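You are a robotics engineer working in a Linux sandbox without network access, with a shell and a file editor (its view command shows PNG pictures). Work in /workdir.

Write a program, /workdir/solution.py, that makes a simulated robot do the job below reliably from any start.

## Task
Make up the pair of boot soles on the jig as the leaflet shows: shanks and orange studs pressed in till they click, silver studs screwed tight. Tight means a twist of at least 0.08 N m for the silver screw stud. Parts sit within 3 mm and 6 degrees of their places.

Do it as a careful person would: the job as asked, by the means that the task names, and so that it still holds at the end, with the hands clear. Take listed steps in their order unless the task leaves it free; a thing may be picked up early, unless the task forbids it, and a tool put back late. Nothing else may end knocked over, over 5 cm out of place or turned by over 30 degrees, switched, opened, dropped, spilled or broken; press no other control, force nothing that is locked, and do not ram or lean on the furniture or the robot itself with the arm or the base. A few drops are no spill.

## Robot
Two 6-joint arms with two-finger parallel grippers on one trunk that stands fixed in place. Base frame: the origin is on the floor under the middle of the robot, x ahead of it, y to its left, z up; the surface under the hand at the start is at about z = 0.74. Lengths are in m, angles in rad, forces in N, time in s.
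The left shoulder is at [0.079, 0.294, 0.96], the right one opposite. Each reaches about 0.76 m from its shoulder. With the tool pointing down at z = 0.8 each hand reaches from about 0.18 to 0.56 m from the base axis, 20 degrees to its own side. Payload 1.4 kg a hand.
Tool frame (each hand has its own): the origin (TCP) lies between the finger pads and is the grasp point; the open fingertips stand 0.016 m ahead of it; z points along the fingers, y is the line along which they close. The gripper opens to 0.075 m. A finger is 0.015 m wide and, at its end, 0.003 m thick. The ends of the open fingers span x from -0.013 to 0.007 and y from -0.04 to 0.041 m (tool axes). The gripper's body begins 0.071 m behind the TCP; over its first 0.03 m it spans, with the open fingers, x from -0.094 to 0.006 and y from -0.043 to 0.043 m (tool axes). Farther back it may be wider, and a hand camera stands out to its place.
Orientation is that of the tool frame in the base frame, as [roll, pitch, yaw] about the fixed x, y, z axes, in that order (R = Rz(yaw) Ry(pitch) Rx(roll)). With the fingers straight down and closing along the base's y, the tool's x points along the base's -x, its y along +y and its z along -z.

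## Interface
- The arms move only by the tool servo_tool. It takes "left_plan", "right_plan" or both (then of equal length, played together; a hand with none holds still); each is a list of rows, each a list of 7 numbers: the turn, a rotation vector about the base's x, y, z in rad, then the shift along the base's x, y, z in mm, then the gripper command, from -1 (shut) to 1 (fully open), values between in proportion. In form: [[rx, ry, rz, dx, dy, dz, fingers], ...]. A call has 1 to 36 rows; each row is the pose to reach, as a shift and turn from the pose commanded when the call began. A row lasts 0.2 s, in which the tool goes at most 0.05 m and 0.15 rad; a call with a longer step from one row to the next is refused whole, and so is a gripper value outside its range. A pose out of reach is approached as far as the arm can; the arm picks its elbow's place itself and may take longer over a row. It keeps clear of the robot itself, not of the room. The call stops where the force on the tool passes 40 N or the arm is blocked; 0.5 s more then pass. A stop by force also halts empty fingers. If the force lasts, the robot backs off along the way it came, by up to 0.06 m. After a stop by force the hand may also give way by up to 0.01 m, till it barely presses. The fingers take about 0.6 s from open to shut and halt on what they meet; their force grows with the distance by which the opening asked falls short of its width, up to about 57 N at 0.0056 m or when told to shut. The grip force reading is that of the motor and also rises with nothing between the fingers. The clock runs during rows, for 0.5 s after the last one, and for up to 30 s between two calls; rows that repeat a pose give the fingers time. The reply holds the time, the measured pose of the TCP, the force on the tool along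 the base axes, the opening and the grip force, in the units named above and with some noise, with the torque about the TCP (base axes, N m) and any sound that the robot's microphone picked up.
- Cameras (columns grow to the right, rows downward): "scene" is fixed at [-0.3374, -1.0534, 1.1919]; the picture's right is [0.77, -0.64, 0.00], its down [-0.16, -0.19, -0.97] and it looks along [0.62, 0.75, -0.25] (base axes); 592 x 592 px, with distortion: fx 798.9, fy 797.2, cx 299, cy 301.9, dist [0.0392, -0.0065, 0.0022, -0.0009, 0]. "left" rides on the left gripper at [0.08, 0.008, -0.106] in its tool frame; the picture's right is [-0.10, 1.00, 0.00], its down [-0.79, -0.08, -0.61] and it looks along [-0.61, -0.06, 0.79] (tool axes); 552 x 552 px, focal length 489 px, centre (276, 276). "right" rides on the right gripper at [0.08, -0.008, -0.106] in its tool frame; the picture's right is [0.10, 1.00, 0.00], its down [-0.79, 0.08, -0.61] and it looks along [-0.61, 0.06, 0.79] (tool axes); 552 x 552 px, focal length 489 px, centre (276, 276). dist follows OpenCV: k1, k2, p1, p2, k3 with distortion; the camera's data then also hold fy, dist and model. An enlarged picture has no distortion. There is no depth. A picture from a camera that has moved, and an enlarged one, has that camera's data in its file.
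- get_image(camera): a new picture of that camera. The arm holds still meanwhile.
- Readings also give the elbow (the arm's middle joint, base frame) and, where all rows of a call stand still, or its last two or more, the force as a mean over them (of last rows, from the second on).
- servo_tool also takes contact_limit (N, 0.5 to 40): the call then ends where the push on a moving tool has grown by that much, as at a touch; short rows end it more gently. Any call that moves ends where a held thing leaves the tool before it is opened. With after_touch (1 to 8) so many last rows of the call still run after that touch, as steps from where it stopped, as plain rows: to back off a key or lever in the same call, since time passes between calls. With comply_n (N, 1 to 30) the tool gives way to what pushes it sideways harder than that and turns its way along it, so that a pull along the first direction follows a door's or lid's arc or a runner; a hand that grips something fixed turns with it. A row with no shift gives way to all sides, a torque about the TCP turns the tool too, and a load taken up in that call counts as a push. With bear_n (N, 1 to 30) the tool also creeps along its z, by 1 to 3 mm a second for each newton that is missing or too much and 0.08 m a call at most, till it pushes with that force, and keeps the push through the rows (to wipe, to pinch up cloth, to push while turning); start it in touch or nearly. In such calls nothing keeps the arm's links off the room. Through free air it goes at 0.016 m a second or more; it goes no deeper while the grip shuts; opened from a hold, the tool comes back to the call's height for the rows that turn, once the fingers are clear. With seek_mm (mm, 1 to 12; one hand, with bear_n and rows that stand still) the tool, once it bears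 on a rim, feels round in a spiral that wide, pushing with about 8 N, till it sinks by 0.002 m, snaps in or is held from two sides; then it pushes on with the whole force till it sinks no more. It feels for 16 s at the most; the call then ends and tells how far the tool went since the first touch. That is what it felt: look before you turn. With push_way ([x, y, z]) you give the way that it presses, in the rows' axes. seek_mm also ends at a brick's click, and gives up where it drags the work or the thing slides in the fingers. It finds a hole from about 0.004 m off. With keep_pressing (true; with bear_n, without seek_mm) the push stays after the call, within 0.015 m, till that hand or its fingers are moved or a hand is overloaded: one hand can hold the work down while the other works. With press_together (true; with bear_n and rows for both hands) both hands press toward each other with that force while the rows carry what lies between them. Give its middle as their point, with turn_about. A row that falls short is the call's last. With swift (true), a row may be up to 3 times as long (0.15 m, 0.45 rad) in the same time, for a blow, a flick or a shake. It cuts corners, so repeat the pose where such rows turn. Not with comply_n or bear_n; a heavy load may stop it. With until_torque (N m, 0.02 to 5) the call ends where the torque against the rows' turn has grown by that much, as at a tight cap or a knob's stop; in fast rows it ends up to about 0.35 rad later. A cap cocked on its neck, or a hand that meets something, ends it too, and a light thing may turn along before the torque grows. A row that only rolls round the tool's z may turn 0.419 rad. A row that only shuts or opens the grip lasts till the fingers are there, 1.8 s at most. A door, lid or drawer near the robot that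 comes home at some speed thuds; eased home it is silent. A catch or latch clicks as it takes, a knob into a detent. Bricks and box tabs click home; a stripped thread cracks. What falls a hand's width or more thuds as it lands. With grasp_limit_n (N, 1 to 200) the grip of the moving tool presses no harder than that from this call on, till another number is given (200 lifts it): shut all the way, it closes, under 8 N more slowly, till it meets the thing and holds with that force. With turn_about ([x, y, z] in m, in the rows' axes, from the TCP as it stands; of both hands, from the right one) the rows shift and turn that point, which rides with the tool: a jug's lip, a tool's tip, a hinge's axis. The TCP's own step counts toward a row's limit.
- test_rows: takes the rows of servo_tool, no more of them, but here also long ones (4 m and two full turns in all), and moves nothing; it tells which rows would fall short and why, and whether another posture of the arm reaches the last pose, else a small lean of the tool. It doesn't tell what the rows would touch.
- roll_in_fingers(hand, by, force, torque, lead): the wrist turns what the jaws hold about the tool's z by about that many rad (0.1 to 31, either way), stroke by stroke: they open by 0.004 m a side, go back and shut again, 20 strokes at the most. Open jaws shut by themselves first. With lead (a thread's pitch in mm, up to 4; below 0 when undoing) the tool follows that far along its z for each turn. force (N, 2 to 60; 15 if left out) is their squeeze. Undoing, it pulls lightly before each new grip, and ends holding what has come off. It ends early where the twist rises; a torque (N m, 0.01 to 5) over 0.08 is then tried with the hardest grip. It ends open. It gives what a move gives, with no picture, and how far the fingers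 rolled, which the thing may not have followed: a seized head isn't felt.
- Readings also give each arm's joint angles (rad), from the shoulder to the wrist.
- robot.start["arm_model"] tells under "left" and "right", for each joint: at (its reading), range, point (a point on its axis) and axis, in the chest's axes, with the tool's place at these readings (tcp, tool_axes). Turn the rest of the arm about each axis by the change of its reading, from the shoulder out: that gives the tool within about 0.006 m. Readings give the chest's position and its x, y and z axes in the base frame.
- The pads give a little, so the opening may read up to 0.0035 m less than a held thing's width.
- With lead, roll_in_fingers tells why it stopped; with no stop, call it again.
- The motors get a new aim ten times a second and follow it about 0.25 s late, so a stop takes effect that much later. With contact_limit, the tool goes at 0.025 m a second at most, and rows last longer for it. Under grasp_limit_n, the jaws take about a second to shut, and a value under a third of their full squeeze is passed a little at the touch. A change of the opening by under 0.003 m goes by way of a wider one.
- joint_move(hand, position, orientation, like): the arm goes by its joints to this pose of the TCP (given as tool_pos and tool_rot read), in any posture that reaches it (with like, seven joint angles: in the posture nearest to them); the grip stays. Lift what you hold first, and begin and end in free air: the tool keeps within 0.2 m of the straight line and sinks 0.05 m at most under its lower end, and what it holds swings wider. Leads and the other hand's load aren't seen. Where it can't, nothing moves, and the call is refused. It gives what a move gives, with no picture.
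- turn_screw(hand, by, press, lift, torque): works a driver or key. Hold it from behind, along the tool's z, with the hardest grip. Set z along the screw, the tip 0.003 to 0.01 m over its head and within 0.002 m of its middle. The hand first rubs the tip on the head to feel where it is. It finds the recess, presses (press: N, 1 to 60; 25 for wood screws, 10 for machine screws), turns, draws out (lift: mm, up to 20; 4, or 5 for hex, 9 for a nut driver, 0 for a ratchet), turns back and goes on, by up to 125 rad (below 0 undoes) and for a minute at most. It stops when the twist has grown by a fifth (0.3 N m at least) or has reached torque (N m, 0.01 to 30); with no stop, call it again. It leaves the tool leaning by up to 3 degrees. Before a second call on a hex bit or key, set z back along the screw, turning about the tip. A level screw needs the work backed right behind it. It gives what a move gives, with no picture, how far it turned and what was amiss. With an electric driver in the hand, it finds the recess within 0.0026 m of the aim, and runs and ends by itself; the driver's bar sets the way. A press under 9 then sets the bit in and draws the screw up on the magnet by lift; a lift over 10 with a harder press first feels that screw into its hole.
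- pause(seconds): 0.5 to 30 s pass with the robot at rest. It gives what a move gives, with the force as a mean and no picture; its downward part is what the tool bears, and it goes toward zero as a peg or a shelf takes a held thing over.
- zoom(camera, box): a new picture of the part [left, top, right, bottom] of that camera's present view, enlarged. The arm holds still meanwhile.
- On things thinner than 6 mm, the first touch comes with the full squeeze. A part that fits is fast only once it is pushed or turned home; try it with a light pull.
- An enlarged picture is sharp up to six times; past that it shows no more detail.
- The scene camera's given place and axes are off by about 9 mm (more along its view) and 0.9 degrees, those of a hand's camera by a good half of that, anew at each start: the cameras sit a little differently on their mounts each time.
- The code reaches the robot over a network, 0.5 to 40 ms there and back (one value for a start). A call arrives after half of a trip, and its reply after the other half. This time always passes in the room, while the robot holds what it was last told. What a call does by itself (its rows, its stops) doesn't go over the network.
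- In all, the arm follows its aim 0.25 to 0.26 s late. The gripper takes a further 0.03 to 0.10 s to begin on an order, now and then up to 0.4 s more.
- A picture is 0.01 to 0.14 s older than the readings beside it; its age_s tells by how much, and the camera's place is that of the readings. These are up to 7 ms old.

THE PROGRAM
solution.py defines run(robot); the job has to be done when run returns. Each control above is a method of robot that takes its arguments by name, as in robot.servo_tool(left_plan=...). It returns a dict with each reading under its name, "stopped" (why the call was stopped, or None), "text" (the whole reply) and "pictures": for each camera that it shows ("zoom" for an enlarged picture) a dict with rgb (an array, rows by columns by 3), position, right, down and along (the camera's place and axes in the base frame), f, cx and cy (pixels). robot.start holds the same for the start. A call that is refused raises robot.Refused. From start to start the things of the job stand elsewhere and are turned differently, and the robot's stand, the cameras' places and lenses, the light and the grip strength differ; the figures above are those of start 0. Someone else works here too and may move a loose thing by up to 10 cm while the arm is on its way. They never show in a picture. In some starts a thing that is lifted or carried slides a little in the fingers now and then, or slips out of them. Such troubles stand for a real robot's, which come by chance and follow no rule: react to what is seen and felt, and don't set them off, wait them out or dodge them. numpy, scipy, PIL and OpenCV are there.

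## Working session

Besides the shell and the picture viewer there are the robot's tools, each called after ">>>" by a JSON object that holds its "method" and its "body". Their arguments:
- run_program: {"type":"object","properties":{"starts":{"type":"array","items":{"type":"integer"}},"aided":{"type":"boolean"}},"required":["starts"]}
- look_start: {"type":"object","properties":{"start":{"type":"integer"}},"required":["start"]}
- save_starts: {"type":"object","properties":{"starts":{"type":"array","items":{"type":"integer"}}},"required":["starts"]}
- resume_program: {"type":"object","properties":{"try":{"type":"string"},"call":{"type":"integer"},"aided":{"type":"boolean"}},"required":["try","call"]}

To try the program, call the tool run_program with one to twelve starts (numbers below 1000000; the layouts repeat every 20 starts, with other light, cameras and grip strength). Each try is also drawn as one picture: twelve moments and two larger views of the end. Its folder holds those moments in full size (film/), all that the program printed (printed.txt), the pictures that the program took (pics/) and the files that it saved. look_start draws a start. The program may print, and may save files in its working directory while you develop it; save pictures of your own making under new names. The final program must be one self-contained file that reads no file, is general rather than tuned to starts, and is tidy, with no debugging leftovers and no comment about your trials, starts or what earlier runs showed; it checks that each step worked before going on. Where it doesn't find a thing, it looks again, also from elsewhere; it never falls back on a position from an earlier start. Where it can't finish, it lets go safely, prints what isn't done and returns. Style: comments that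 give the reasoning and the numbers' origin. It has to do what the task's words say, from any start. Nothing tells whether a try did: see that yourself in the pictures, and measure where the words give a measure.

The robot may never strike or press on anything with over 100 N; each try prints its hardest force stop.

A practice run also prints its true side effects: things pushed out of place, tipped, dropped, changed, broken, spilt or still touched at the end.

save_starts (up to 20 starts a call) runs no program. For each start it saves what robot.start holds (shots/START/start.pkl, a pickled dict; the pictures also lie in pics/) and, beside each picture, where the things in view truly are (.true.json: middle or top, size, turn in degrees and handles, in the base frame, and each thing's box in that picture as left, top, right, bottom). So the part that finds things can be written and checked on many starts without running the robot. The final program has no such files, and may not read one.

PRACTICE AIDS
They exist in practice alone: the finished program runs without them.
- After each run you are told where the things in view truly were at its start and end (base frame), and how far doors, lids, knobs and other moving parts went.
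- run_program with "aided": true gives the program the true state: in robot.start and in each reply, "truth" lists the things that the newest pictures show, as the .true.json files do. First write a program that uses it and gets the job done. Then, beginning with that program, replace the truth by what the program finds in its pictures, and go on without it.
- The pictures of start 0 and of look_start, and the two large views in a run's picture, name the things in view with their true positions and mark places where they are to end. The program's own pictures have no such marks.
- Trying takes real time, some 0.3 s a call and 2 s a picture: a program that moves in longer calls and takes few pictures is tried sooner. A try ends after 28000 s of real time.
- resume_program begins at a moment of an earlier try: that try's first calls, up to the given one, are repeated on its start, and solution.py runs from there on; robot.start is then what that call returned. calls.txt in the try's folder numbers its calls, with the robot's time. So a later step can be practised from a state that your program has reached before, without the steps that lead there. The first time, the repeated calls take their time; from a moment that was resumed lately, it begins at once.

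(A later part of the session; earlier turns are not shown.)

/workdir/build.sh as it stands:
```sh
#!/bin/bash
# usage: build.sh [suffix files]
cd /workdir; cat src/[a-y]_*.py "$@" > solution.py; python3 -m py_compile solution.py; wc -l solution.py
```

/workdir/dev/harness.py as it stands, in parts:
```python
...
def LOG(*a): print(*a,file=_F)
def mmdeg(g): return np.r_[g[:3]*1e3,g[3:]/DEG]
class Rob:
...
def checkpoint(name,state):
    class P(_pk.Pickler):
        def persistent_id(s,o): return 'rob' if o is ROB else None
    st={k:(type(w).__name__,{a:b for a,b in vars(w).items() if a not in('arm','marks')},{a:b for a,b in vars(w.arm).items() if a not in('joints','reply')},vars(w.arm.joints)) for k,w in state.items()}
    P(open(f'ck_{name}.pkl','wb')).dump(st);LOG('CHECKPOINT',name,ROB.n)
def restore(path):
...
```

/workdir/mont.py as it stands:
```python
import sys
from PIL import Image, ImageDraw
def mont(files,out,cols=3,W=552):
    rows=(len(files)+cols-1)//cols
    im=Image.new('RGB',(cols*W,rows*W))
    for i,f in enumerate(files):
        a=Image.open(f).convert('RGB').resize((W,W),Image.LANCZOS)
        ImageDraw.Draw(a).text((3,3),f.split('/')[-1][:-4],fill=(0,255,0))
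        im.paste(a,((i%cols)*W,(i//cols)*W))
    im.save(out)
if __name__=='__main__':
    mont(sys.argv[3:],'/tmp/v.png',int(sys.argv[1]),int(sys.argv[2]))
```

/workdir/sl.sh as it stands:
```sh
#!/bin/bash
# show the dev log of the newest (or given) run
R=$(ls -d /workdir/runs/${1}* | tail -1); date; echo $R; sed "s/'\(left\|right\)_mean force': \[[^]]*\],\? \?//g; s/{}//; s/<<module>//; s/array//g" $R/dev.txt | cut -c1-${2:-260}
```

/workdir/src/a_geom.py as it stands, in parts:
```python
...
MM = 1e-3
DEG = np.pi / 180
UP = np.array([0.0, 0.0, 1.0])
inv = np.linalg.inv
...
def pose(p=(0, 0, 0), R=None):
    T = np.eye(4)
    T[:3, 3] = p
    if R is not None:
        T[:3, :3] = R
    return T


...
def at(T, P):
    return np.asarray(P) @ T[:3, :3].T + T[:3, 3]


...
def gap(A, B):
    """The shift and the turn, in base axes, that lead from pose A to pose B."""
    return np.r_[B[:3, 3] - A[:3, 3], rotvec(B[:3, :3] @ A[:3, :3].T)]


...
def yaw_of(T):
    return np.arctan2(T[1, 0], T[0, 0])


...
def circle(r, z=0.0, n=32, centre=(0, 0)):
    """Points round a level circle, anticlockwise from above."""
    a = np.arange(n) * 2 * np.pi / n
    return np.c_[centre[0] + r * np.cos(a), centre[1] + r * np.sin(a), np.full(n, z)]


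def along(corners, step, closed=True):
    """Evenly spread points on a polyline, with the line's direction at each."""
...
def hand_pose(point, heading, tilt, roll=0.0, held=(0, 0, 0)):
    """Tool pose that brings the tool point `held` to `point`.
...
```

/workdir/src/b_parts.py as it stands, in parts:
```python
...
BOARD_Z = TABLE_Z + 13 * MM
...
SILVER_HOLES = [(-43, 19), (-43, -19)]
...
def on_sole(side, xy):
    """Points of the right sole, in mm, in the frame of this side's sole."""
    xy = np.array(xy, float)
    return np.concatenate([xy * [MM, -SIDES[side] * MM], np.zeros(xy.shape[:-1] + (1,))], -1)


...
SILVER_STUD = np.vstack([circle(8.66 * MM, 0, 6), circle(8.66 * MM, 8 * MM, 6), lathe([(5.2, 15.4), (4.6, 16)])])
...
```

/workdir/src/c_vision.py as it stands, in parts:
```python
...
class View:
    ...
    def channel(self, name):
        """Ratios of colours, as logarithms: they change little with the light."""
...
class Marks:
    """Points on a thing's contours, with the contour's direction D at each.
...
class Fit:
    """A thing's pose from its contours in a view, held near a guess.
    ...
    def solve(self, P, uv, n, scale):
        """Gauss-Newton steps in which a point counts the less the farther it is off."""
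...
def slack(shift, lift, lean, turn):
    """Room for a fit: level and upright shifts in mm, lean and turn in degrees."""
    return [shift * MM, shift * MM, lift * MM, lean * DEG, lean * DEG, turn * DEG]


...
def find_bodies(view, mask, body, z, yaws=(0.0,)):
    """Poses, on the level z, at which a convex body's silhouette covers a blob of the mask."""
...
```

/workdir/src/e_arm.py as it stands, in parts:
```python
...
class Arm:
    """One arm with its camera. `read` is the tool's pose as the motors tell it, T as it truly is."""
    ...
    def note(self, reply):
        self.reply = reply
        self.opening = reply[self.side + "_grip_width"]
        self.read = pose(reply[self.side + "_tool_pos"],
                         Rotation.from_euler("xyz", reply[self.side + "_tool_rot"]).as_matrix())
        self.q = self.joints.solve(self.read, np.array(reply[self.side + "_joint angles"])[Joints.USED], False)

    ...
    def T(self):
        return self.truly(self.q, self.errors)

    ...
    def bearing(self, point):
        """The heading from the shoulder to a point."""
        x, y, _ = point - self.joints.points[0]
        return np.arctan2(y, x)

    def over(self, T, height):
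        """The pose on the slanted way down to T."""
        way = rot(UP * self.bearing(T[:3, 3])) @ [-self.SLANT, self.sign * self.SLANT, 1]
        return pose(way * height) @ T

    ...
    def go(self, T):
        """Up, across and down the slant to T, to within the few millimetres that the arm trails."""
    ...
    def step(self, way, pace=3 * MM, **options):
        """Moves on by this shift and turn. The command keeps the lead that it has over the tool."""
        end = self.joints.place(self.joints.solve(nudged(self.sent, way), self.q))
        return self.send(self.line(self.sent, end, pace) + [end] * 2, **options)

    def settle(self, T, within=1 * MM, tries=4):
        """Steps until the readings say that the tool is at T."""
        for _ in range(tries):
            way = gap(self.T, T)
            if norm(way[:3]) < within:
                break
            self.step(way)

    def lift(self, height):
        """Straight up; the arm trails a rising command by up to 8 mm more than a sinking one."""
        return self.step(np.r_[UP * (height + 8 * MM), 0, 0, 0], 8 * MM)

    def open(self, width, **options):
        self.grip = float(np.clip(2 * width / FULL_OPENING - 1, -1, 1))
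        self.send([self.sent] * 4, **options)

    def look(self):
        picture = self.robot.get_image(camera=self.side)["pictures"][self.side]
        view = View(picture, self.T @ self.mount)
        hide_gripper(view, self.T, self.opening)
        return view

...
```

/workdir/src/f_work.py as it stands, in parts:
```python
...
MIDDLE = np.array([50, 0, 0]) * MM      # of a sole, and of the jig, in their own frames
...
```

View /tmp/v.png

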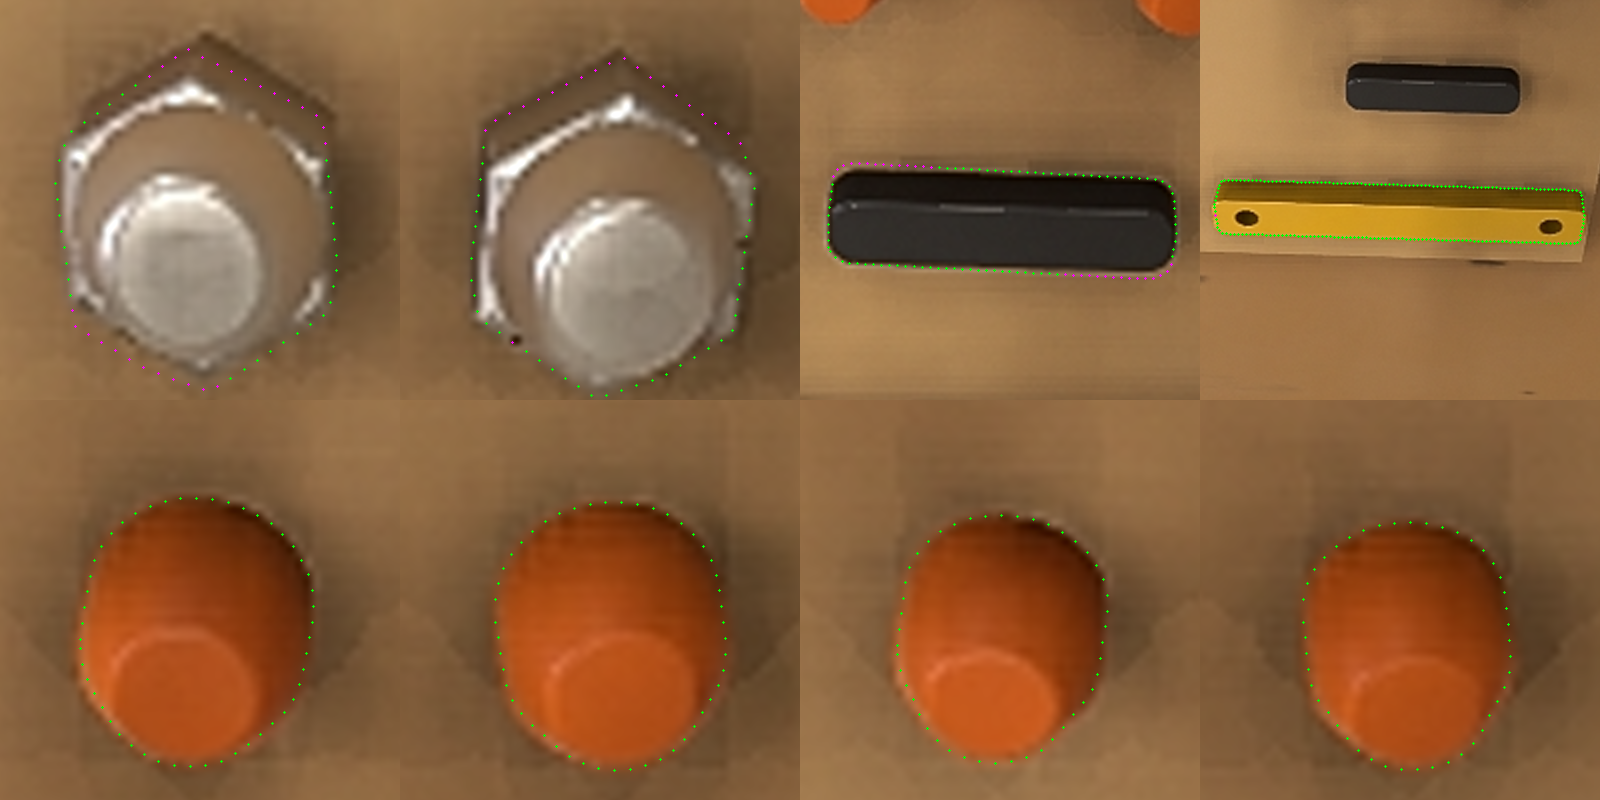

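```bash
cd /workdir && ls runs/*/log.pkl; cat dev/base0.py; cat dev/e3.py | head -60; head -c 1500 runs/011_start0/calls.txt
```

```text
runs/006_start8/log.pkl
runs/007_start0/log.pkl
runs/008_start0/log.pkl
import pickle, time
np.set_printoptions(precision=4,suppress=True,linewidth=200)
LOG=[]
def rd(r,h): return pose(Ro.from_euler('xyz',r[h+'_tool_rot']).as_matrix(),r[h+'_tool_pos'])
class Arm:
    def __init__(s,robot,h):
        s.robot=robot;s.h=h;s.r=robot.start;s.cmd=rd(s.r,h);s.g=1;s.kin=Kin(robot.start['arm_model'][h])
    @property
    def T(s): return rd(s.r,s.h)
    def go(s,T,g=None,speed=0.03,hold=0,**kw):
        if g is not None: s.g=g
        w=vrot(T[:3,:3]@s.cmd[:3,:3].T);d=T[:3,3]-s.cmd[:3,3]
        n=int(max(1,np.ceil(max(np.linalg.norm(d)/speed,np.linalg.norm(w)/0.13))))
        rows=[[*(w*i/n),*(d*1000*i/n),s.g] for i in range(1,n+1)]
        rows+=[rows[-1]]*hold
        s.r=s.robot.servo_tool(**{s.h+'_plan':[[float(x) for x in r] for r in rows]},**kw)
        s.cmd=T.copy()
        if s.r['stopped']: print('STOP',s.r['stopped'])
        return s.r
    def err(s,T): return np.r_[(s.T[:3,3]-T[:3,3])*1000,np.degrees(vrot(s.T[:3,:3]@T[:3,:3].T))]
    def pic(s,tag,box=None):
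        r=s.robot.get_image(camera=s.h) if box is None else s.robot.zoom(camera=s.h,box=box)
        p=r['pictures'][s.h if box is None else 'zoom']
        LOG.append(dict(tag=tag,h=s.h,pic=p,r={k:v for k,v in s.r.items() if k not in('pictures','text')},extra={k:v for k,v in r.items() if k!='pictures'},cmd=s.cmd.copy()))
        return p
def save(): pickle.dump(LOG,open('log.pkl','wb'))
def run(robot):
    np.set_printoptions(precision=1)
    A={h:Arm(robot,h) for h in('left','right')}
    l=A['left'];a=A['right']
    l.go(tool([0.33,0.33,0.98],0,0))
    def watch(T,n=4,tag=''):
        s=f'{tag} {a.err(T)[:3]}'
        for k in range(n):
            a.r=robot.pause(seconds=0.5*(k+1));s+=f' {a.err(T)[:3]}'
        print(s,a.r['right_ft_force'])
    def sh(T,d): return pose(T[:3,:3],T[:3,3]+np.array(d)/1000)
    for T in(tool([0.63,-0.04,0.82],25,42),tool([0.5,-0.3,0.82],0,15)):
        a.go(sh(T,[-30,0,40]));a.go(T);watch(T,5,'big')
        for d in([0,0,-5],[0,0,-10],[1,0,-10],[2,0,-10],[2,1,-10],[2,2,-10],[1,1,-10],[0,0,-10],[0,0,-11],[0,0,-9],[0,0,0]):
            a.go(sh(T,d));watch(sh(T,d),3,str(d))
        for k in range(3):
            a.go(sh(T,[0,0,10]));a.go(T,speed=0.002);watch(T,2,'slow down')
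        for k in range(3):
            a.go(sh(T,[0,0,10]));a.go(T,hold=8);watch(T,2,'hold')
        for k in range(3):
            a.go(sh(T,[0,0,10]));a.go(T)
            rows=[[0,0,0,*(np.array([np.cos(i*2.1),np.sin(i*2.1),np.cos(i*np.pi)])*3*(1-i/12)),1] for i in range(13)]
            a.r=robot.servo_tool(right_plan=[[float(x) for x in r] for r in rows]);watch(T,2,'dither')
    a.go(tool([0.40,-0.04,0.90],0,0),-1)
    l.go(tool([0.40,0.2,0.93],-45,25));l.go(tool([0.40,0.10,0.885],-90,52),hold=3)
    l.pic('side');l.pic('sidez',[176,176,376,376])
    a.go(tool([0.40,-0.04,0.90],-90,0),-0.6,hold=3)
    l.pic('front');l.pic('frontz',[176,176,376,376])
    a.go(tool([0.40,-0.04,0.90],0,0),1,hold=3)
    l.pic('side');l.pic('sidez',[176,176,376,376])
    l.go(tool([0.40,0.2,0.93],-45,25));l.go(tool([0.33,0.33,0.98],0,0))
    a.go(tool([0.33,-0.2,0.95],0,0),1,hold=3)
    for g in (1,0,-0.6,-1):
        a.go(a.cmd,g,hold=4);a.pic(f'g{g}');a.pic(f'g{g}z',[110,150,450,490]);print(a.r['right_grip_width'])
        if g<0:a.pic(f'g{g}zz',[200,170,350,320])
    save()
1 4.0 s servo_tool
2 7.6 s servo_tool
3 7.6 s get_image
4 15.0 s servo_tool
5 15.0 s get_image
6 21.0 s servo_tool
7 21.0 s get_image
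8 27.1 s servo_tool
9 27.1 s get_image
10 32.3 s servo_tool
11 32.3 s get_image
12 34.2 s servo_tool
13 37.6 s servo_tool
14 37.7 s get_image
15 40.1 s servo_tool
16 41.5 s servo_tool
17 42.6 s servo_tool
18 43.8 s servo_tool
19 45.3 s servo_tool
20 47.7 s servo_tool
21 47.7 s get_image
22 53.6 s servo_tool
23 53.7 s get_image
24 55.9 s servo_tool
25 56.0 s get_image
26 58.7 s servo_tool
27 58.7 s get_image
28 62.6 s servo_tool
29 62.6 s get_image
30 64.3 s servo_tool
31 66.8 s servo_tool
32 66.9 s get_image
33 73.0 s servo_tool
34 78.2 s servo_tool
35 78.2 s get_image
36 85.5 s servo_tool
37 85.5 s get_image
38 91.4 s servo_tool
39 91.4 s get_image
40 97.1 s servo_tool
41 97.2 s get_image
42 102.4 s servo_tool
43 102.5 s get_image
44 104.3 s servo_tool
45 107.2 s servo_tool
46 107.3 s get_image
47 109.8 s servo_tool
48 111.3 s servo_tool
49 112.7 s servo_tool
50 113.8 s servo_tool
51 115.3 s servo_tool
52 117.7 s servo_tool
53 117.7 s get_image
54 122.8 s servo_tool
55 122.8 s get_image
56 125.1 s servo_tool
57 125.1 s get_image
58 127.8 s servo_tool
59 127.8 s get_image
60 132.9 s servo_tool
61 132.9 s get_image
62 134.6 s servo_tool
63 137.1 s servo_tool
64 137.2 s get_image
65 143.3 s servo_tool
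```

```bash
cd /workdir && cat >> dev/harness.py <<'E'
_send0=Arm.send;_MV=open('moves.pkl','wb')
def _send(self,poses,**k):
    q0=self.q;c0=self.joints.solve(self.sent,self.q,False)
    out=_send0(self,poses,**k)
    prev=[T for T in poses if not np.allclose(T,poses[-1])]
    c=self.joints.solve(self.sent,self.q,False)
    _pk.dump(dict(n=ROB.n,side=self.side,q0=q0,c0=c0,q=self.q,c=c,cprev=self.joints.solve(prev[-1],self.q,False) if prev else c0,who=[_sys._getframe(i).f_code.co_name for i in(1,2)],rows=len(poses),opening=self.opening,out=out),_MV);_MV.flush()
    return out
Arm.send=_send
def zoomat(side,box): return ROB.zoom(camera=side,box=[int(b) for b in box])
E
cat > dev/e10.py <<'E'
HEXTOP=Marks(*along(circle(8.66*MM,9*MM,6),1*MM),'grey','edge',0.04)
DISC=Marks(*along(circle(5.3*MM,15.7*MM,48),1*MM),'grey','edge',0.04)
def run(robot):
    global ROB
    ROB=Rob(robot,33)
    W=restore('/workdir/runs/011_start0/ck_sole_right.pkl');w=W['right'];arm=w.arm;L=W['left'].arm
    arm.open(0.075)
    arm.go(hand_pose(np.array([0.44,-0.31,0.89]),0,0));v=arm.look()
    g=v.channel('grey');bg=np.median(g[v.hidden==0]);dark=v.channel('dark');db=np.median(dark[v.hidden==0])
    mk=lambda v,T:[HEXTOP,DISC]
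    S=[Fit(v,mk,T,slack(3,0.5,0.01,10),search=6).T for T in find_bodies(v,(g>bg+0.07)&(dark<db+0.9),SILVER_STUD,BOARD_Z,np.arange(-30,30,10)*DEG)]
    S.sort(key=lambda T:-T[1,3]);stud=S[0]
    grip=lambda T:hand_pose(T[:3,3]+UP*1.5*MM,yaw_of(T),0,held=[0,0,16*MM])
    arm.open(0.034)
    arm.go(arm.over(grip(stud),20*MM));v=arm.look();stud=Fit(v,mk,stud,slack(1.2,1,0.3,5),search=16).T
    zoomat('right',[200,130,350,280])
    arm.step(gap(arm.T,arm.over(grip(stud),5*MM)));v=arm.look();stud=Fit(v,mk,stud,slack(1.2,1,0.3,5),search=16).T
    LOG('miss',mmdeg(gap(arm.T,grip(stud))))
    arm.settle(grip(stud),tries=1);LOG('miss',mmdeg(gap(arm.T,grip(stud))))
    zoomat('right',[200,130,350,280])
    held=inv(arm.T)@stud
    arm.open(0)
    arm.lift(25*MM);v=arm.look()
    zoomat('right',[200,130,350,280])
    f=Fit(v,mk,arm.T@held@pose(-UP*0),slack(1.5,1.5,1,3),search=16);held=inv(arm.T)@f.T;LOG('held',held[:3,3]*1e3)
    hole=lambda sole:at(sole,on_sole('right',SILVER_HOLES[0]))
    def tool(sole,h): return hand_pose(hole(sole)+UP*h,arm.bearing(hole(sole))-88*DEG,0,held=held[:3,3])
    L.open(0.075);L.go(hand_pose(np.array([0.40,0.06,0.80]),-45*DEG,38*DEG))
    arm.go(arm.over(tool(w.sole,7*MM),12*MM));v=arm.look()
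    f=Fit(v,w.marks,w.sole,slack(2,2,1,1),MIDDLE,16);sole=f.T
    L.look()
    arm.step(gap(arm.T,arm.over(tool(sole,7*MM),2*MM)));v=arm.look()
    f=Fit(v,w.marks,sole,slack(2,2,1,1),MIDDLE,16);sole=f.T;LOG('miss',mmdeg(gap(arm.T,tool(sole,7*MM))))
    zoomat('right',[200,130,350,280])
    arm.step(gap(arm.T,tool(sole,3*MM)),1*MM);v=arm.look()
    f=Fit(v,w.marks,sole,slack(2,2,1,1),MIDDLE,16);sole=f.T;LOG('miss',mmdeg(gap(arm.T,tool(sole,7*MM))))
    zoomat('right',[200,130,350,280]);L.look()
    w.held=held;w.sole=sole
    checkpoint('silver',W)
E
./build.sh dev/harness.py dev/e10.py
```

```text
905 solution.py
```

>>> {"method": "resume_program", "body": {"try": "011_start0", "call": 33}}

```text
start 0: the program ran to its end; ended at 106 s after 27 calls; force stops 0; side effects: sole stud right is still touched; picture: runs/015_start0/film.png
truly, at the start (base frame, m): left boot sole middle [0.575, 0.362, 0.757], turned -92.0 degrees; right boot sole middle [0.552, -0.437, 0.757], turned -84.0 degrees; yellow clamp bar middle [0.645, -0.313, 0.758], turned -86.0 degrees; black shank middle [0.616, 0.234, 0.754], turned 0.0 degrees; orange stud middle [0.521, 0.209, 0.756], turned -90.0 degrees; orange stud middle [0.52, 0.259, 0.756], turned -90.0 degrees; orange stud middle [0.566, 0.209, 0.756], turned -90.0 degrees; orange stud middle [0.565, 0.259, 0.756], turned -90.0 degrees; silver screw stud middle [0.476, 0.208, 0.757], turned -90.0 degrees; silver screw stud middle [0.475, 0.258, 0.757], turned -90.0 degrees; black shank middle [0.584, -0.306, 0.754], turned 4.0 degrees; orange stud middle [0.488, -0.288, 0.756], turned -86.0 degrees; orange stud middle [0.491, -0.337, 0.756], turned -86.0 degrees; orange stud middle [0.533, -0.285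, 0.756], turned -86.0 degrees; orange stud middle [0.536, -0.335, 0.756], turned -86.0 degrees; silver screw stud middle [0.443, -0.29, 0.757], turned -86.0 degrees
truly, at the end (base frame, m): left boot sole middle [0.575, 0.362, 0.757], turned -92.0 degrees; right boot sole middle [0.567, -0.039, 0.756], turned -90.0 degrees; yellow clamp bar middle [0.645, -0.313, 0.758], turned -86.0 degrees; black shank middle [0.616, 0.234, 0.754], turned 0.0 degrees; orange stud middle [0.521, 0.209, 0.756], turned -90.0 degrees; orange stud middle [0.566, 0.209, 0.756], turned -90.0 degrees; orange stud middle [0.565, 0.259, 0.756], turned -90.0 degrees; black shank middle [0.584, -0.306, 0.754], turned 4.0 degrees; orange stud middle [0.488, -0.287, 0.756], turned -86.0 degrees; orange stud middle [0.491, -0.337, 0.756], turned -86.0 degrees; orange stud middle [0.533, -0.285, 0.756], turned -86.0 degrees; orange stud middle [0.536, -0.335, 0.756], turned -86.0 degrees; silver screw stud middle [0.464, -0.016, 0.778], turned -142.0 degrees; silver screw stud middle [0.446, -0.34, 0.757], turned -86.0 degrees; sole jig middle [0.567, 0.015, 0.758], turned -90.0 degrees; left sole board middle [0.575, 0.304, 0.746], turned -90.0 degrees
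```

```bash
cd /workdir && ./sl.sh 015 230; cd runs/015_start0; python3 ../../mont.py 4 400 $(ls o*.jpg) $(ls pics/*zoom.png pics/*left.png | tail -7)
```

```text
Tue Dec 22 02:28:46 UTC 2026
/workdir/runs/015_start0
#34 t=74.3  right _send<open<run  (4, ([0.0, 0.0, 0.0])) -> [302.3 -363.9 958.9] F [0.1, 0.2, 0.3] M [0.01, 0.03, 0.0] w 0.0747 0.1   1.2s
#35 t=77.3  right _send<go<run  (12, ([140.5, 50.7, -69.4])) -> [443.7 -313.0 892.9] F [0.4, -0.2, 0.1] M [-0.02, 0.02, 0.03] w 0.0747 0.1   2.1s
#36 pic 1 right ['_look', 'run']
   fit run share 0.72 n 61 x [0.2 0.3 0.1 -0.0 0.0 -5.7] doubt [0.2 0.1 0.5 0.0 0.0 2.0] T [440.6 -336.8 752.6] [-0.0 0.0 4.3]
   fit run share 0.86 n 73 x [0.4 0.4 0.1 0.0 0.0 2.3] doubt [0.2 0.1 0.5 0.0 0.0 2.1] T [437.4 -287.3 752.6] [0.0 0.0 2.3]
#37 t=79.0  right _send<open<run  (4, ([0.0, 0.0, 0.0])) -> [443.3 -312.9 891.0] F [-2.2, -0.2, -0.7] M [-0.01, 0.0, 0.02] w 0.0341 0.1   1.3s
#38 t=81.6  right _send<go<run  (10, ([-7.9, 17.0, -99.8])) -> [434.7 -297.1 791.9] F [-1.7, 0.1, -0.6] M [0.01, 0.03, -0.01] w 0.0341 0.1   3.3s
#39 pic 2 right ['_look', 'run']
   fit run share 0.78 n 66 x [-1.1 0.0 -0.1 0.0 -0.0 1.4] doubt [0.4 0.1 0.7 0.3 0.3 1.6] T [436.3 -287.3 752.6] [0.0 -0.0 3.8]
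#40 pic 3 right ['run', '<module>']
#41 t=84.1  right _send<step<run  (9, ([4.8, 6.0, -17.1])) -> [439.3 -291.2 774.6] F [-2.3, 0.3, 0.0] M [0.01, -0.01, -0.02] w 0.0341 0.1   2.2s
#42 pic 4 right ['_look', 'run']
   fit run share 0.75 n 64 x [-0.7 0.1 -0.4 -0.0 0.0 1.4] doubt [0.4 0.1 0.6 0.3 0.3 1.5] T [435.6 -287.2 752.2] [-0.0 -0.0 5.1]
miss [1.1 1.9 -5.1 -0.1 0.0 1.7]
#43 t=85.5  right _send<step<settle  (4, ([1.1, 1.9, -5.1])) -> [439.6 -288.3 770.1] F [-0.6, 0.4, 0.2] M [-0.01, 0.02, -0.03] w 0.0341 0.1   1.3s
miss [0.8 -0.9 -0.6 -0.1 -0.0 0.2]
#44 pic 5 right ['run', '<module>']
#45 t=87.2  right _send<open<run  (4, ([0.0, 0.0, 0.0])) -> [441.3 -288.3 769.7] F [-1.6, 0.1, 0.5] M [0.0, -0.03, 0.0] w 0.0142 56.6   2.2s
#46 t=89.1  right _send<step<lift  (7, ([-0.0, -0.0, 33.0])) -> [440.6 -288.1 796.7] F [2.3, -0.3, -1.0] M [0.0, -0.08, -0.01] w 0.0141 57.1   3.4s
#47 pic 6 right ['_look', 'run']
#48 pic 7 right ['run', '<module>']
   fit run share 0.64 n 32 x [-0.6 1.2 -0.2 -0.0 0.2 -0.0] doubt [0.6 0.3 0.9 0.9 0.8 2.2] T [436.0 -285.8 778.6] [-0.1 0.3 5.4]
held [-0.1 0.2 18.3]
#49 t=90.6  left _send<open<run  (4, ([0.0, 0.0, 0.0])) -> [298.1 361.8 959.9] F [0.3, 0.7, 0.3] M [0.06, 0.05, -0.01] w 0.0749 0.0   2.0s
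#50 t=94.6  left _send<go<run  (17, ([100.0, -300.0, -159.5])) -> [398.8 62.7 800.7] F [-0.5, 1.6, 1.0] M [0.0, 0.03, -0.04] w 0.0749 0.1   6.3s
#51 t=98.8  right _send<go<run  (18, ([23.0, 268.0, -1.8])) -> [465.5 -23.1 809.7] F [-2.8, -3.2, 1.8] M [0.22, 0.11, 0.1] w 0.0141 56.7   7.4s
#52 pic 8 right ['_look', 'run']
   fit run share 0.91 n 252 x [-0.3 2.0 -1.0 0.1 0.4 0.3] doubt [0.1 0.1 0.2 0.2 0.1 0.0] T [504.3 -33.2 759.7] [-0.0 0.2 0.4]
#53 pic 9 left ['_look', 'run']
#54 t=101.5  right _send<step<run  (10, ([-0.1, 8.8, -21.2])) -> [463.3 -13.3 798.1] F [-2.0, -4.8, 3.0] M [0.65, 0.28, 0.16] w 0.0141 57.6   4.0s
#55 pic 10 right ['_look', 'run']
   fit run share 0.85 n 167 x [-0.4 -0.1 -0.2 -0.0 -0.0 -0.0] doubt [0.1 0.1 0.1 0.3 0.1 0.1] T [503.9 -33.2 759.5] [-0.0 0.1 0.3]
miss [1.8 -0.0 -11.8 -1.5 -1.2 -0.5]
#56 pic 11 right ['run', '<module>']
#57 t=105.8  right _send<step<run  (18, ([1.8, -0.0, -15.8])) -> [461.7 -9.2 790.1] F [-1.5, -4.4, 6.0] M [0.89, 0.42, 0.26] w 0.0141 57.2   6.3s
#58 pic 12 right ['_look', 'run']
   fit run share 0.85 n 137 x [0.1 -0.1 -0.5 -0.0 -0.0 -0.0] doubt [0.1 0.1 0.2 0.3 0.2 0.1] T [504.0 -33.3 759.0] [-0.1 0.1 0.3]
miss [3.5 -4.1 -4.2 -1.7 -1.2 -1.0]
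#59 pic 13 right ['run', '<module>']
#60 pic 14 left ['_look', 'run']
CHECKPOINT silver 60
```

View /tmp/v.png

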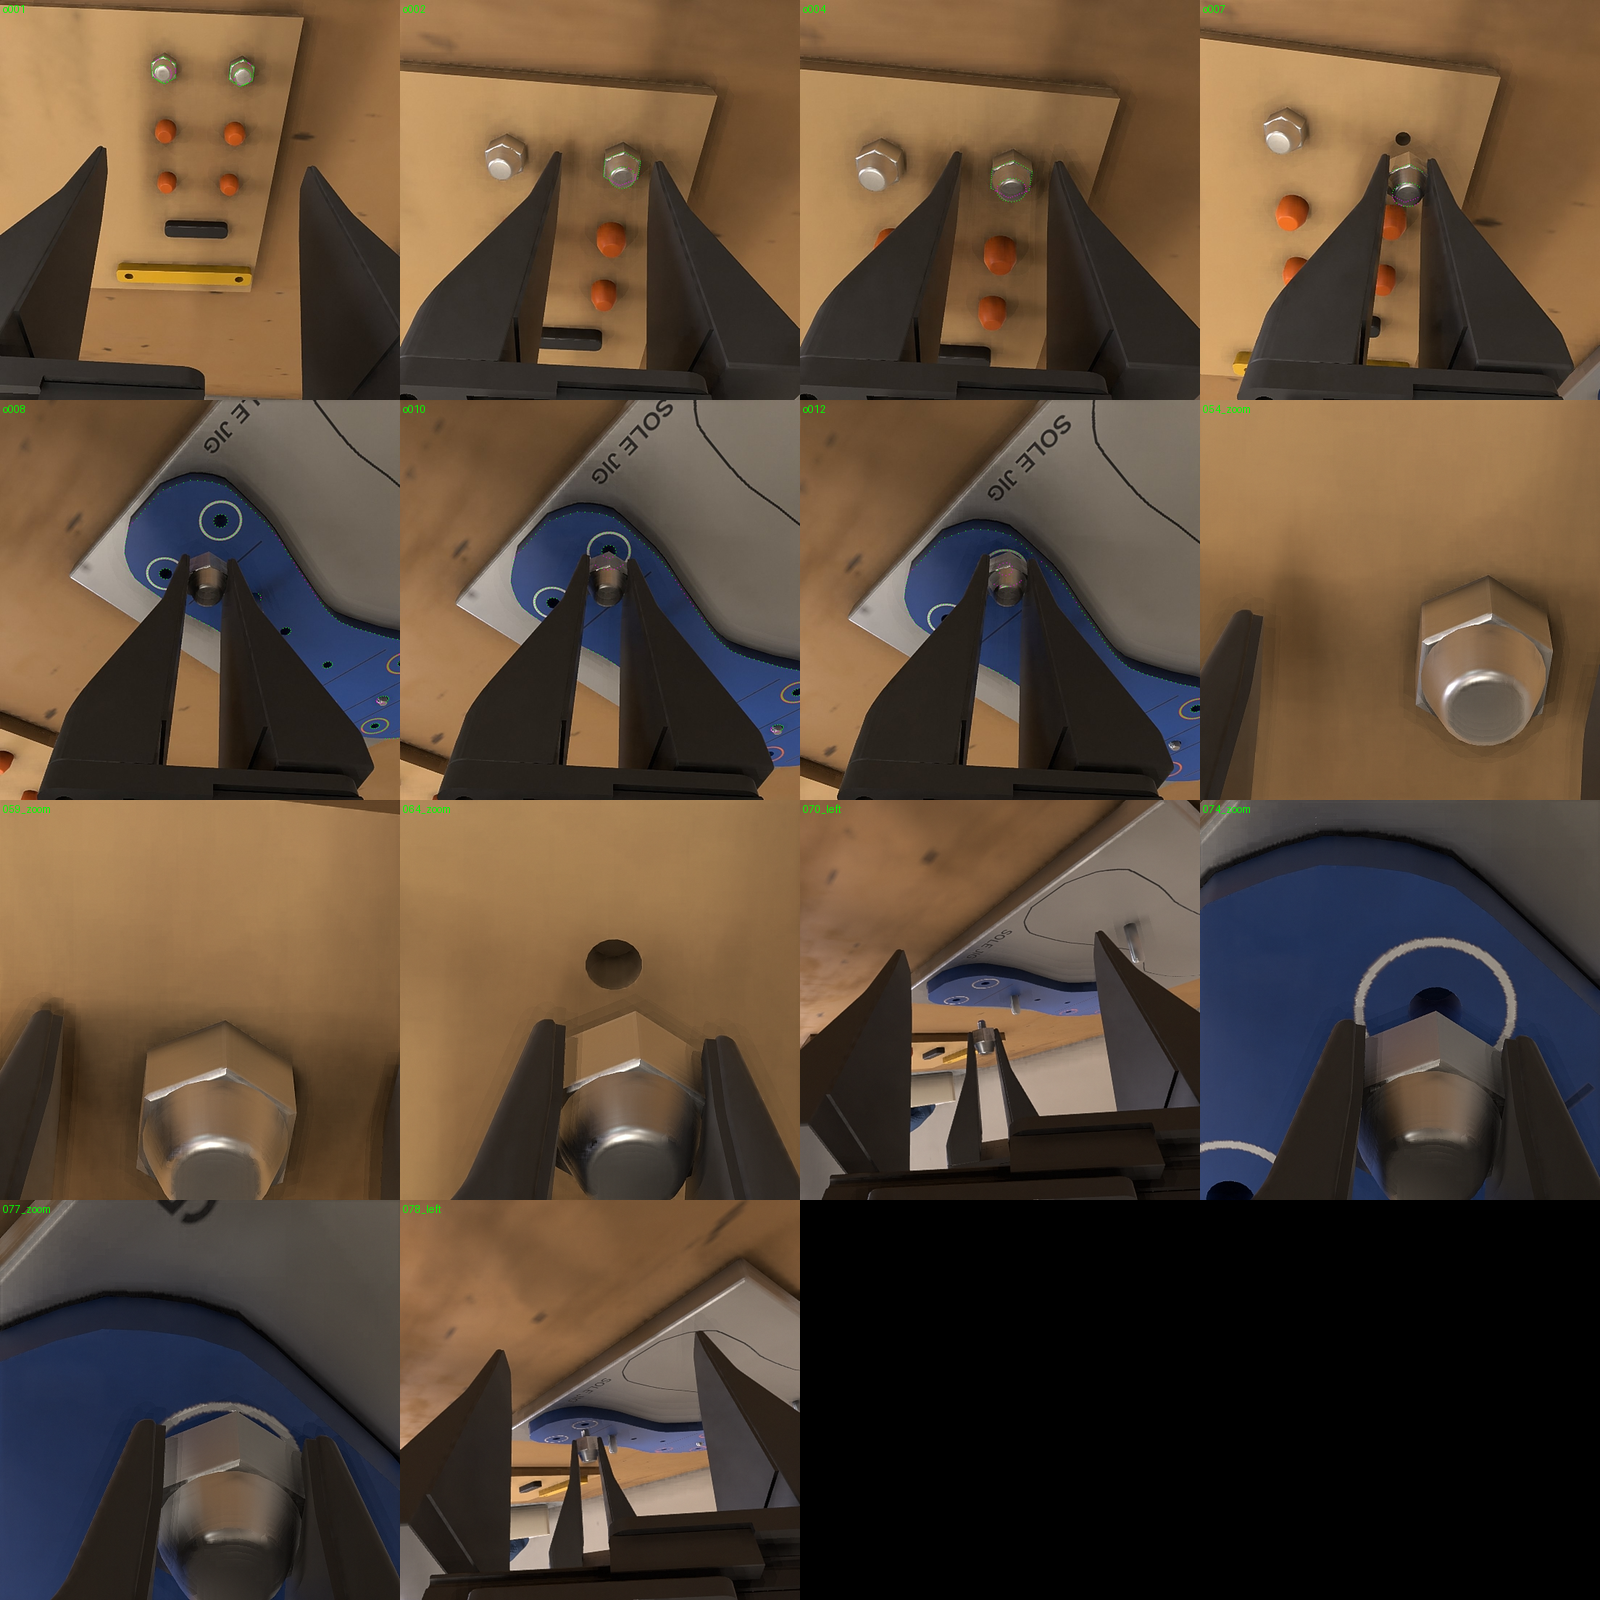

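```bash
cd /workdir && sed -i 's/hand_pose(np.array(\[0.40,0.06,0.80\]),-45\*DEG,38\*DEG)/hand_pose(np.array([0.36,0.20,0.80]),-65*DEG,42*DEG)/; s/L.look()$/zoomat("left",[216,190,336,310])/' dev/e10.py && python3 - <<'E'
p='/workdir/dev/e10.py';s=open(p).read()
s=s.replace("    zoomat('right',[200,130,350,280])\n","",3)
s=s.replace("arm.settle(grip(stud),tries=1);LOG('miss',mmdeg(gap(arm.T,grip(stud))))\n    held","arm.settle(grip(stud),tries=1);LOG('miss',mmdeg(gap(arm.T,grip(stud))))\n    held")
s=s.replace("    L.open(0.075);","    w.held=held;checkpoint('held',W)\n    L.open(0.075);")
s+='''    r=ROB.roll_in_fingers(hand='right',by=3.0,force=15,torque=0.12,lead=1.0);arm.note(r);LOG(r['text'])
    arm.look();zoomat("left",[216,190,336,310])
'''
open(p,'w').write(s)
E
cat dev/e10.py | tail -32; ./build.sh dev/harness.py dev/e10.py
```

```text
    arm.go(hand_pose(np.array([0.44,-0.31,0.89]),0,0));v=arm.look()
    g=v.channel('grey');bg=np.median(g[v.hidden==0]);dark=v.channel('dark');db=np.median(dark[v.hidden==0])
    mk=lambda v,T:[HEXTOP,DISC]
    S=[Fit(v,mk,T,slack(3,0.5,0.01,10),search=6).T for T in find_bodies(v,(g>bg+0.07)&(dark<db+0.9),SILVER_STUD,BOARD_Z,np.arange(-30,30,10)*DEG)]
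    S.sort(key=lambda T:-T[1,3]);stud=S[0]
    grip=lambda T:hand_pose(T[:3,3]+UP*1.5*MM,yaw_of(T),0,held=[0,0,16*MM])
    arm.open(0.034)
    arm.go(arm.over(grip(stud),20*MM));v=arm.look();stud=Fit(v,mk,stud,slack(1.2,1,0.3,5),search=16).T
    arm.step(gap(arm.T,arm.over(grip(stud),5*MM)));v=arm.look();stud=Fit(v,mk,stud,slack(1.2,1,0.3,5),search=16).T
    LOG('miss',mmdeg(gap(arm.T,grip(stud))))
    arm.settle(grip(stud),tries=1);LOG('miss',mmdeg(gap(arm.T,grip(stud))))
    held=inv(arm.T)@stud
    arm.open(0)
    arm.lift(25*MM);v=arm.look()
    f=Fit(v,mk,arm.T@held@pose(-UP*0),slack(1.5,1.5,1,3),search=16);held=inv(arm.T)@f.T;LOG('held',held[:3,3]*1e3)
    hole=lambda sole:at(sole,on_sole('right',SILVER_HOLES[0]))
    def tool(sole,h): return hand_pose(hole(sole)+UP*h,arm.bearing(hole(sole))-88*DEG,0,held=held[:3,3])
    w.held=held;checkpoint('held',W)
    L.open(0.075);L.go(hand_pose(np.array([0.36,0.20,0.80]),-65*DEG,42*DEG))
    arm.go(arm.over(tool(w.sole,7*MM),12*MM));v=arm.look()
    f=Fit(v,w.marks,w.sole,slack(2,2,1,1),MIDDLE,16);sole=f.T
    zoomat("left",[216,190,336,310])
    arm.step(gap(arm.T,arm.over(tool(sole,7*MM),2*MM)));v=arm.look()
    f=Fit(v,w.marks,sole,slack(2,2,1,1),MIDDLE,16);sole=f.T;LOG('miss',mmdeg(gap(arm.T,tool(sole,7*MM))))
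    zoomat('right',[200,130,350,280])
    arm.step(gap(arm.T,tool(sole,3*MM)),1*MM);v=arm.look()
    f=Fit(v,w.marks,sole,slack(2,2,1,1),MIDDLE,16);sole=f.T;LOG('miss',mmdeg(gap(arm.T,tool(sole,7*MM))))
    zoomat('right',[200,130,350,280]);zoomat("left",[216,190,336,310])
    w.held=held;w.sole=sole
    checkpoint('silver',W)
    r=ROB.roll_in_fingers(hand='right',by=3.0,force=15,torque=0.12,lead=1.0);arm.note(r);LOG(r['text'])
    arm.look();zoomat("left",[216,190,336,310])
905 solution.py
```

>>> {"method": "resume_program", "body": {"try": "011_start0", "call": 33}}

```text
start 0: the program ran to its end; ended at 126 s after 27 calls; force stops 0; side effects: sole stud right is still touched; picture: runs/016_start0/film.png
truly, at the start (base frame, m): left boot sole middle [0.575, 0.362, 0.757], turned -92.0 degrees; right boot sole middle [0.552, -0.437, 0.757], turned -84.0 degrees; yellow clamp bar middle [0.645, -0.313, 0.758], turned -86.0 degrees; black shank middle [0.616, 0.234, 0.754], turned 0.0 degrees; orange stud middle [0.521, 0.209, 0.756], turned -90.0 degrees; orange stud middle [0.52, 0.259, 0.756], turned -90.0 degrees; orange stud middle [0.566, 0.209, 0.756], turned -90.0 degrees; orange stud middle [0.565, 0.259, 0.756], turned -90.0 degrees; silver screw stud middle [0.476, 0.208, 0.757], turned -90.0 degrees; silver screw stud middle [0.475, 0.258, 0.757], turned -90.0 degrees; black shank middle [0.584, -0.306, 0.754], turned 4.0 degrees; orange stud middle [0.488, -0.288, 0.756], turned -86.0 degrees; orange stud middle [0.491, -0.337, 0.756], turned -86.0 degrees; orange stud middle [0.533, -0.285, 0.756], turned -86.0 degrees; orange stud middle [0.536, -0.335, 0.756], turned -86.0 degrees; silver screw stud middle [0.443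, -0.29, 0.757], turned -86.0 degrees
truly, at the end (base frame, m): left boot sole middle [0.575, 0.362, 0.757], turned -92.0 degrees; right boot sole middle [0.567, -0.039, 0.756], turned -90.0 degrees; yellow clamp bar middle [0.645, -0.313, 0.758], turned -86.0 degrees; black shank middle [0.616, 0.234, 0.754], turned 0.0 degrees; orange stud middle [0.521, 0.209, 0.756], turned -90.0 degrees; orange stud middle [0.52, 0.259, 0.756], turned -90.0 degrees; orange stud middle [0.566, 0.209, 0.756], turned -90.0 degrees; orange stud middle [0.565, 0.259, 0.756], turned -90.0 degrees; silver screw stud middle [0.476, 0.208, 0.757], turned -90.0 degrees; silver screw stud middle [0.475, 0.258, 0.757], turned -90.0 degrees; black shank middle [0.584, -0.306, 0.754], turned 4.0 degrees; orange stud middle [0.488, -0.288, 0.756], turned -86.0 degrees; orange stud middle [0.491, -0.337, 0.756], turned -86.0 degrees; orange stud middle [0.533, -0.285, 0.756], turned -86.0 degrees; orange stud middle [0.536, -0.335, 0.756], turned -86.0 degrees; silver screw stud middle [0.467, -0.021, 0.772], turned -143.0 degrees
```

```bash
cd /workdir && ./sl.sh 016 400 | tail -62; cd runs/016_start0; python3 ../../mont.py 4 400 $(ls pics/*.png | tail -11)
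```

```text
   fit run share 0.82 n 70 x [0.2 0.3 0.1 -0.0 0.0 4.3] doubt [0.2 0.1 0.5 0.0 0.0 1.9] T [440.5 -336.9 752.6] [-0.0 0.0 4.3]
   fit run share 0.91 n 77 x [0.4 0.4 0.1 0.0 0.0 2.8] doubt [0.2 0.1 0.5 0.0 0.0 2.0] T [437.2 -287.3 752.6] [0.0 0.0 2.8]
#37 t=79.2  right _send<open<run  (4, ([0.0, 0.0, 0.0])) -> [443.9 -313.0 891.8] F [-0.1, -0.6, 0.2] M [-0.02, 0.0, -0.01] w 0.0343 0.0   1.1s
#38 t=81.8  right _send<go<run  (10, ([-8.1, 17.0, -99.8])) -> [435.1 -297.1 792.0] F [-1.3, -0.5, -0.1] M [0.01, 0.04, 0.01] w 0.0343 0.1   2.2s
#39 pic 2 right ['_look', 'run']
   fit run share 0.80 n 68 x [-0.9 0.2 0.0 0.0 -0.0 1.3] doubt [0.4 0.1 0.7 0.3 0.3 1.5] T [436.3 -287.1 752.6] [0.0 -0.0 4.0]
#40 t=84.3  right _send<step<run  (9, ([4.4, 6.2, -17.1])) -> [439.5 -291.5 775.3] F [-1.0, -0.4, 0.7] M [0.01, 0.07, 0.0] w 0.0343 0.0   1.5s
#41 pic 3 right ['_look', 'run']
   fit run share 0.74 n 63 x [-0.4 -0.0 -0.2 -0.0 -0.0 0.8] doubt [0.4 0.1 0.6 0.3 0.3 1.4] T [435.9 -287.2 752.4] [0.0 -0.0 4.8]
miss [1.2 2.2 -5.5 0.0 0.3 0.9]
#42 t=85.9  right _send<step<settle  (5, ([1.2, 2.2, -5.5])) -> [440.4 -288.3 769.9] F [-0.7, 0.5, 0.5] M [0.03, 0.04, -0.04] w 0.0343 0.1   1.0s
miss [0.3 -0.9 -0.1 0.1 0.0 0.3]
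#43 t=87.5  right _send<open<run  (4, ([0.0, 0.0, 0.0])) -> [440.5 -288.5 769.9] F [-0.6, -0.4, -0.9] M [0.01, 0.0, 0.0] w 0.014 57.2   2.1s
#44 t=89.4  right _send<step<lift  (7, ([-0.0, -0.0, 33.0])) -> [440.0 -288.1 795.4] F [-0.4, -0.5, -0.8] M [0.02, -0.05, -0.02] w 0.014 56.5   2.3s
#45 pic 4 right ['_look', 'run']
   fit run share 0.60 n 28 x [0.5 0.8 -0.4 -0.0 0.3 -0.2] doubt [0.6 0.3 0.9 0.9 0.8 2.2] T [435.9 -286.0 777.6] [-0.1 0.7 4.9]
held [-0.7 -0.1 18.0]
CHECKPOINT held 45
#46 t=90.9  left _send<open<run  (4, ([0.0, 0.0, 0.0])) -> [298.1 361.8 959.9] F [-0.6, -0.4, 0.4] M [0.07, 0.01, 0.02] w 0.0749 0.1   1.1s
#47 t=95.3  left _send<go<run  (19, ([60.0, -160.0, -159.5])) -> [360.4 200.0 801.6] F [-0.2, 0.4, 1.3] M [-0.01, 0.0, 0.0] w 0.0749 0.1   4.2s
#48 t=99.5  right _send<go<run  (18, ([23.2, 268.1, -1.6])) -> [464.7 -21.2 801.0] F [-2.1, -0.8, 0.4] M [-0.02, 0.01, 0.04] w 0.014 57.0   4.3s
#49 pic 5 right ['_look', 'run']
   fit run share 0.89 n 193 x [-0.3 1.8 -0.3 0.1 0.4 0.3] doubt [0.1 0.1 0.2 0.2 0.1 0.1] T [504.3 -33.4 760.4] [0.0 0.1 0.3]
#50 pic 6 left ['run', '<module>']
#51 t=101.6  right _send<step<run  (7, ([0.6, 7.4, -12.0])) -> [464.9 -14.0 788.6] F [-2.9, -1.2, 0.4] M [-0.03, 0.02, -0.02] w 0.014 56.7   2.3s
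#52 pic 7 right ['_look', 'run']
   fit run share 0.85 n 144 x [-0.3 0.3 -0.2 0.3 0.1 -0.0] doubt [0.1 0.1 0.2 0.2 0.1 0.1] T [504.1 -33.1 760.3] [0.3 0.3 0.3]
miss [0.3 1.5 -1.4 0.0 -0.1 -0.0]
#53 pic 8 right ['run', '<module>']
#54 t=104.0  right _send<step<run  (8, ([0.3, 1.5, -5.4])) -> [465.2 -12.1 785.7] F [0.9, -0.1, 1.7] M [-0.11, 0.17, 0.0] w 0.014 57.0   2.6s
#55 pic 9 right ['_look', 'run']
   fit run share 0.82 n 126 x [0.2 0.2 0.3 -0.0 -0.1 -0.2] doubt [0.1 0.1 0.2 0.3 0.1 0.1] T [504.2 -32.8 760.5] [0.3 0.2 0.1]
miss [0.2 0.2 1.7 -0.2 0.1 -0.0]
#56 pic 10 right ['run', '<module>']
#57 pic 11 left ['run', '<module>']
CHECKPOINT silver 57
#58 t=125.8 roll_in_fingers right <module><_run_code<_run_module_as_main {'hand': 'right', 'by': 3.0, 'force': 15, 'torque': 0.12, 'lead': 1.0}  -> [467.0 -19.8 779.1] F [0.8, 0.6, -0.2] M [-0.04, -0.05, 0.02] w 0.0161 14.5 the arm has no room for the strokes {'fingers rolled': 0.052, 'strokes': 3} 17.3s
   TEXT ['fingers rolled: 0.052', 'strokes: 3', 'stopped: the arm has no room for the strokes']
time_s: 125.8
left_tool_pos: [0.36, 0.1996, 0.8012]
left_tool_rot: [-3.136, 0.738, 2.009]
left_ft_force: [0.5, 1.1, 0.7]
left_ft_torque: [0.0, -0.02, -0.04]
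left_grip_width: 0.0749
left_gripper_force: 0.0
left_joint angles: [0.105, 0.227, 0.0, 2.478, 0.002, 0.955, -0.888]
left_elbow: [0.1398, 0.2927, 1.2193]
right_tool_pos: [0.467, -0.0198, 0.7791]
right_tool_rot: [3.119, -0.009, 1.614]
right_ft_force: [0.8, 0.6, -0.2]
right_ft_torque: [-0.04, -0.05, 0.02]
right_grip_width: 0.0161
right_gripper_force: 14.5
right_joint angles: [0.525, 0.944, 0.0, 1.257, 0.918, 1.574, 2.053]
right_elbow: [0.2604, -0.1825, 1.1135]
chest position: [-0.0, 0.0, 0.96]
chest axes: [[1.0, 0.0, 0.0], [0.0, 1.0, 0.0], [0.0, 0.0, 1.0]]
fingers rolled: 0.052
strokes: 3
stopped: the arm has no room for the strokes
#59 pic 12 right ['_look', 'run']
#60 pic 13 left ['run', '<module>']
```

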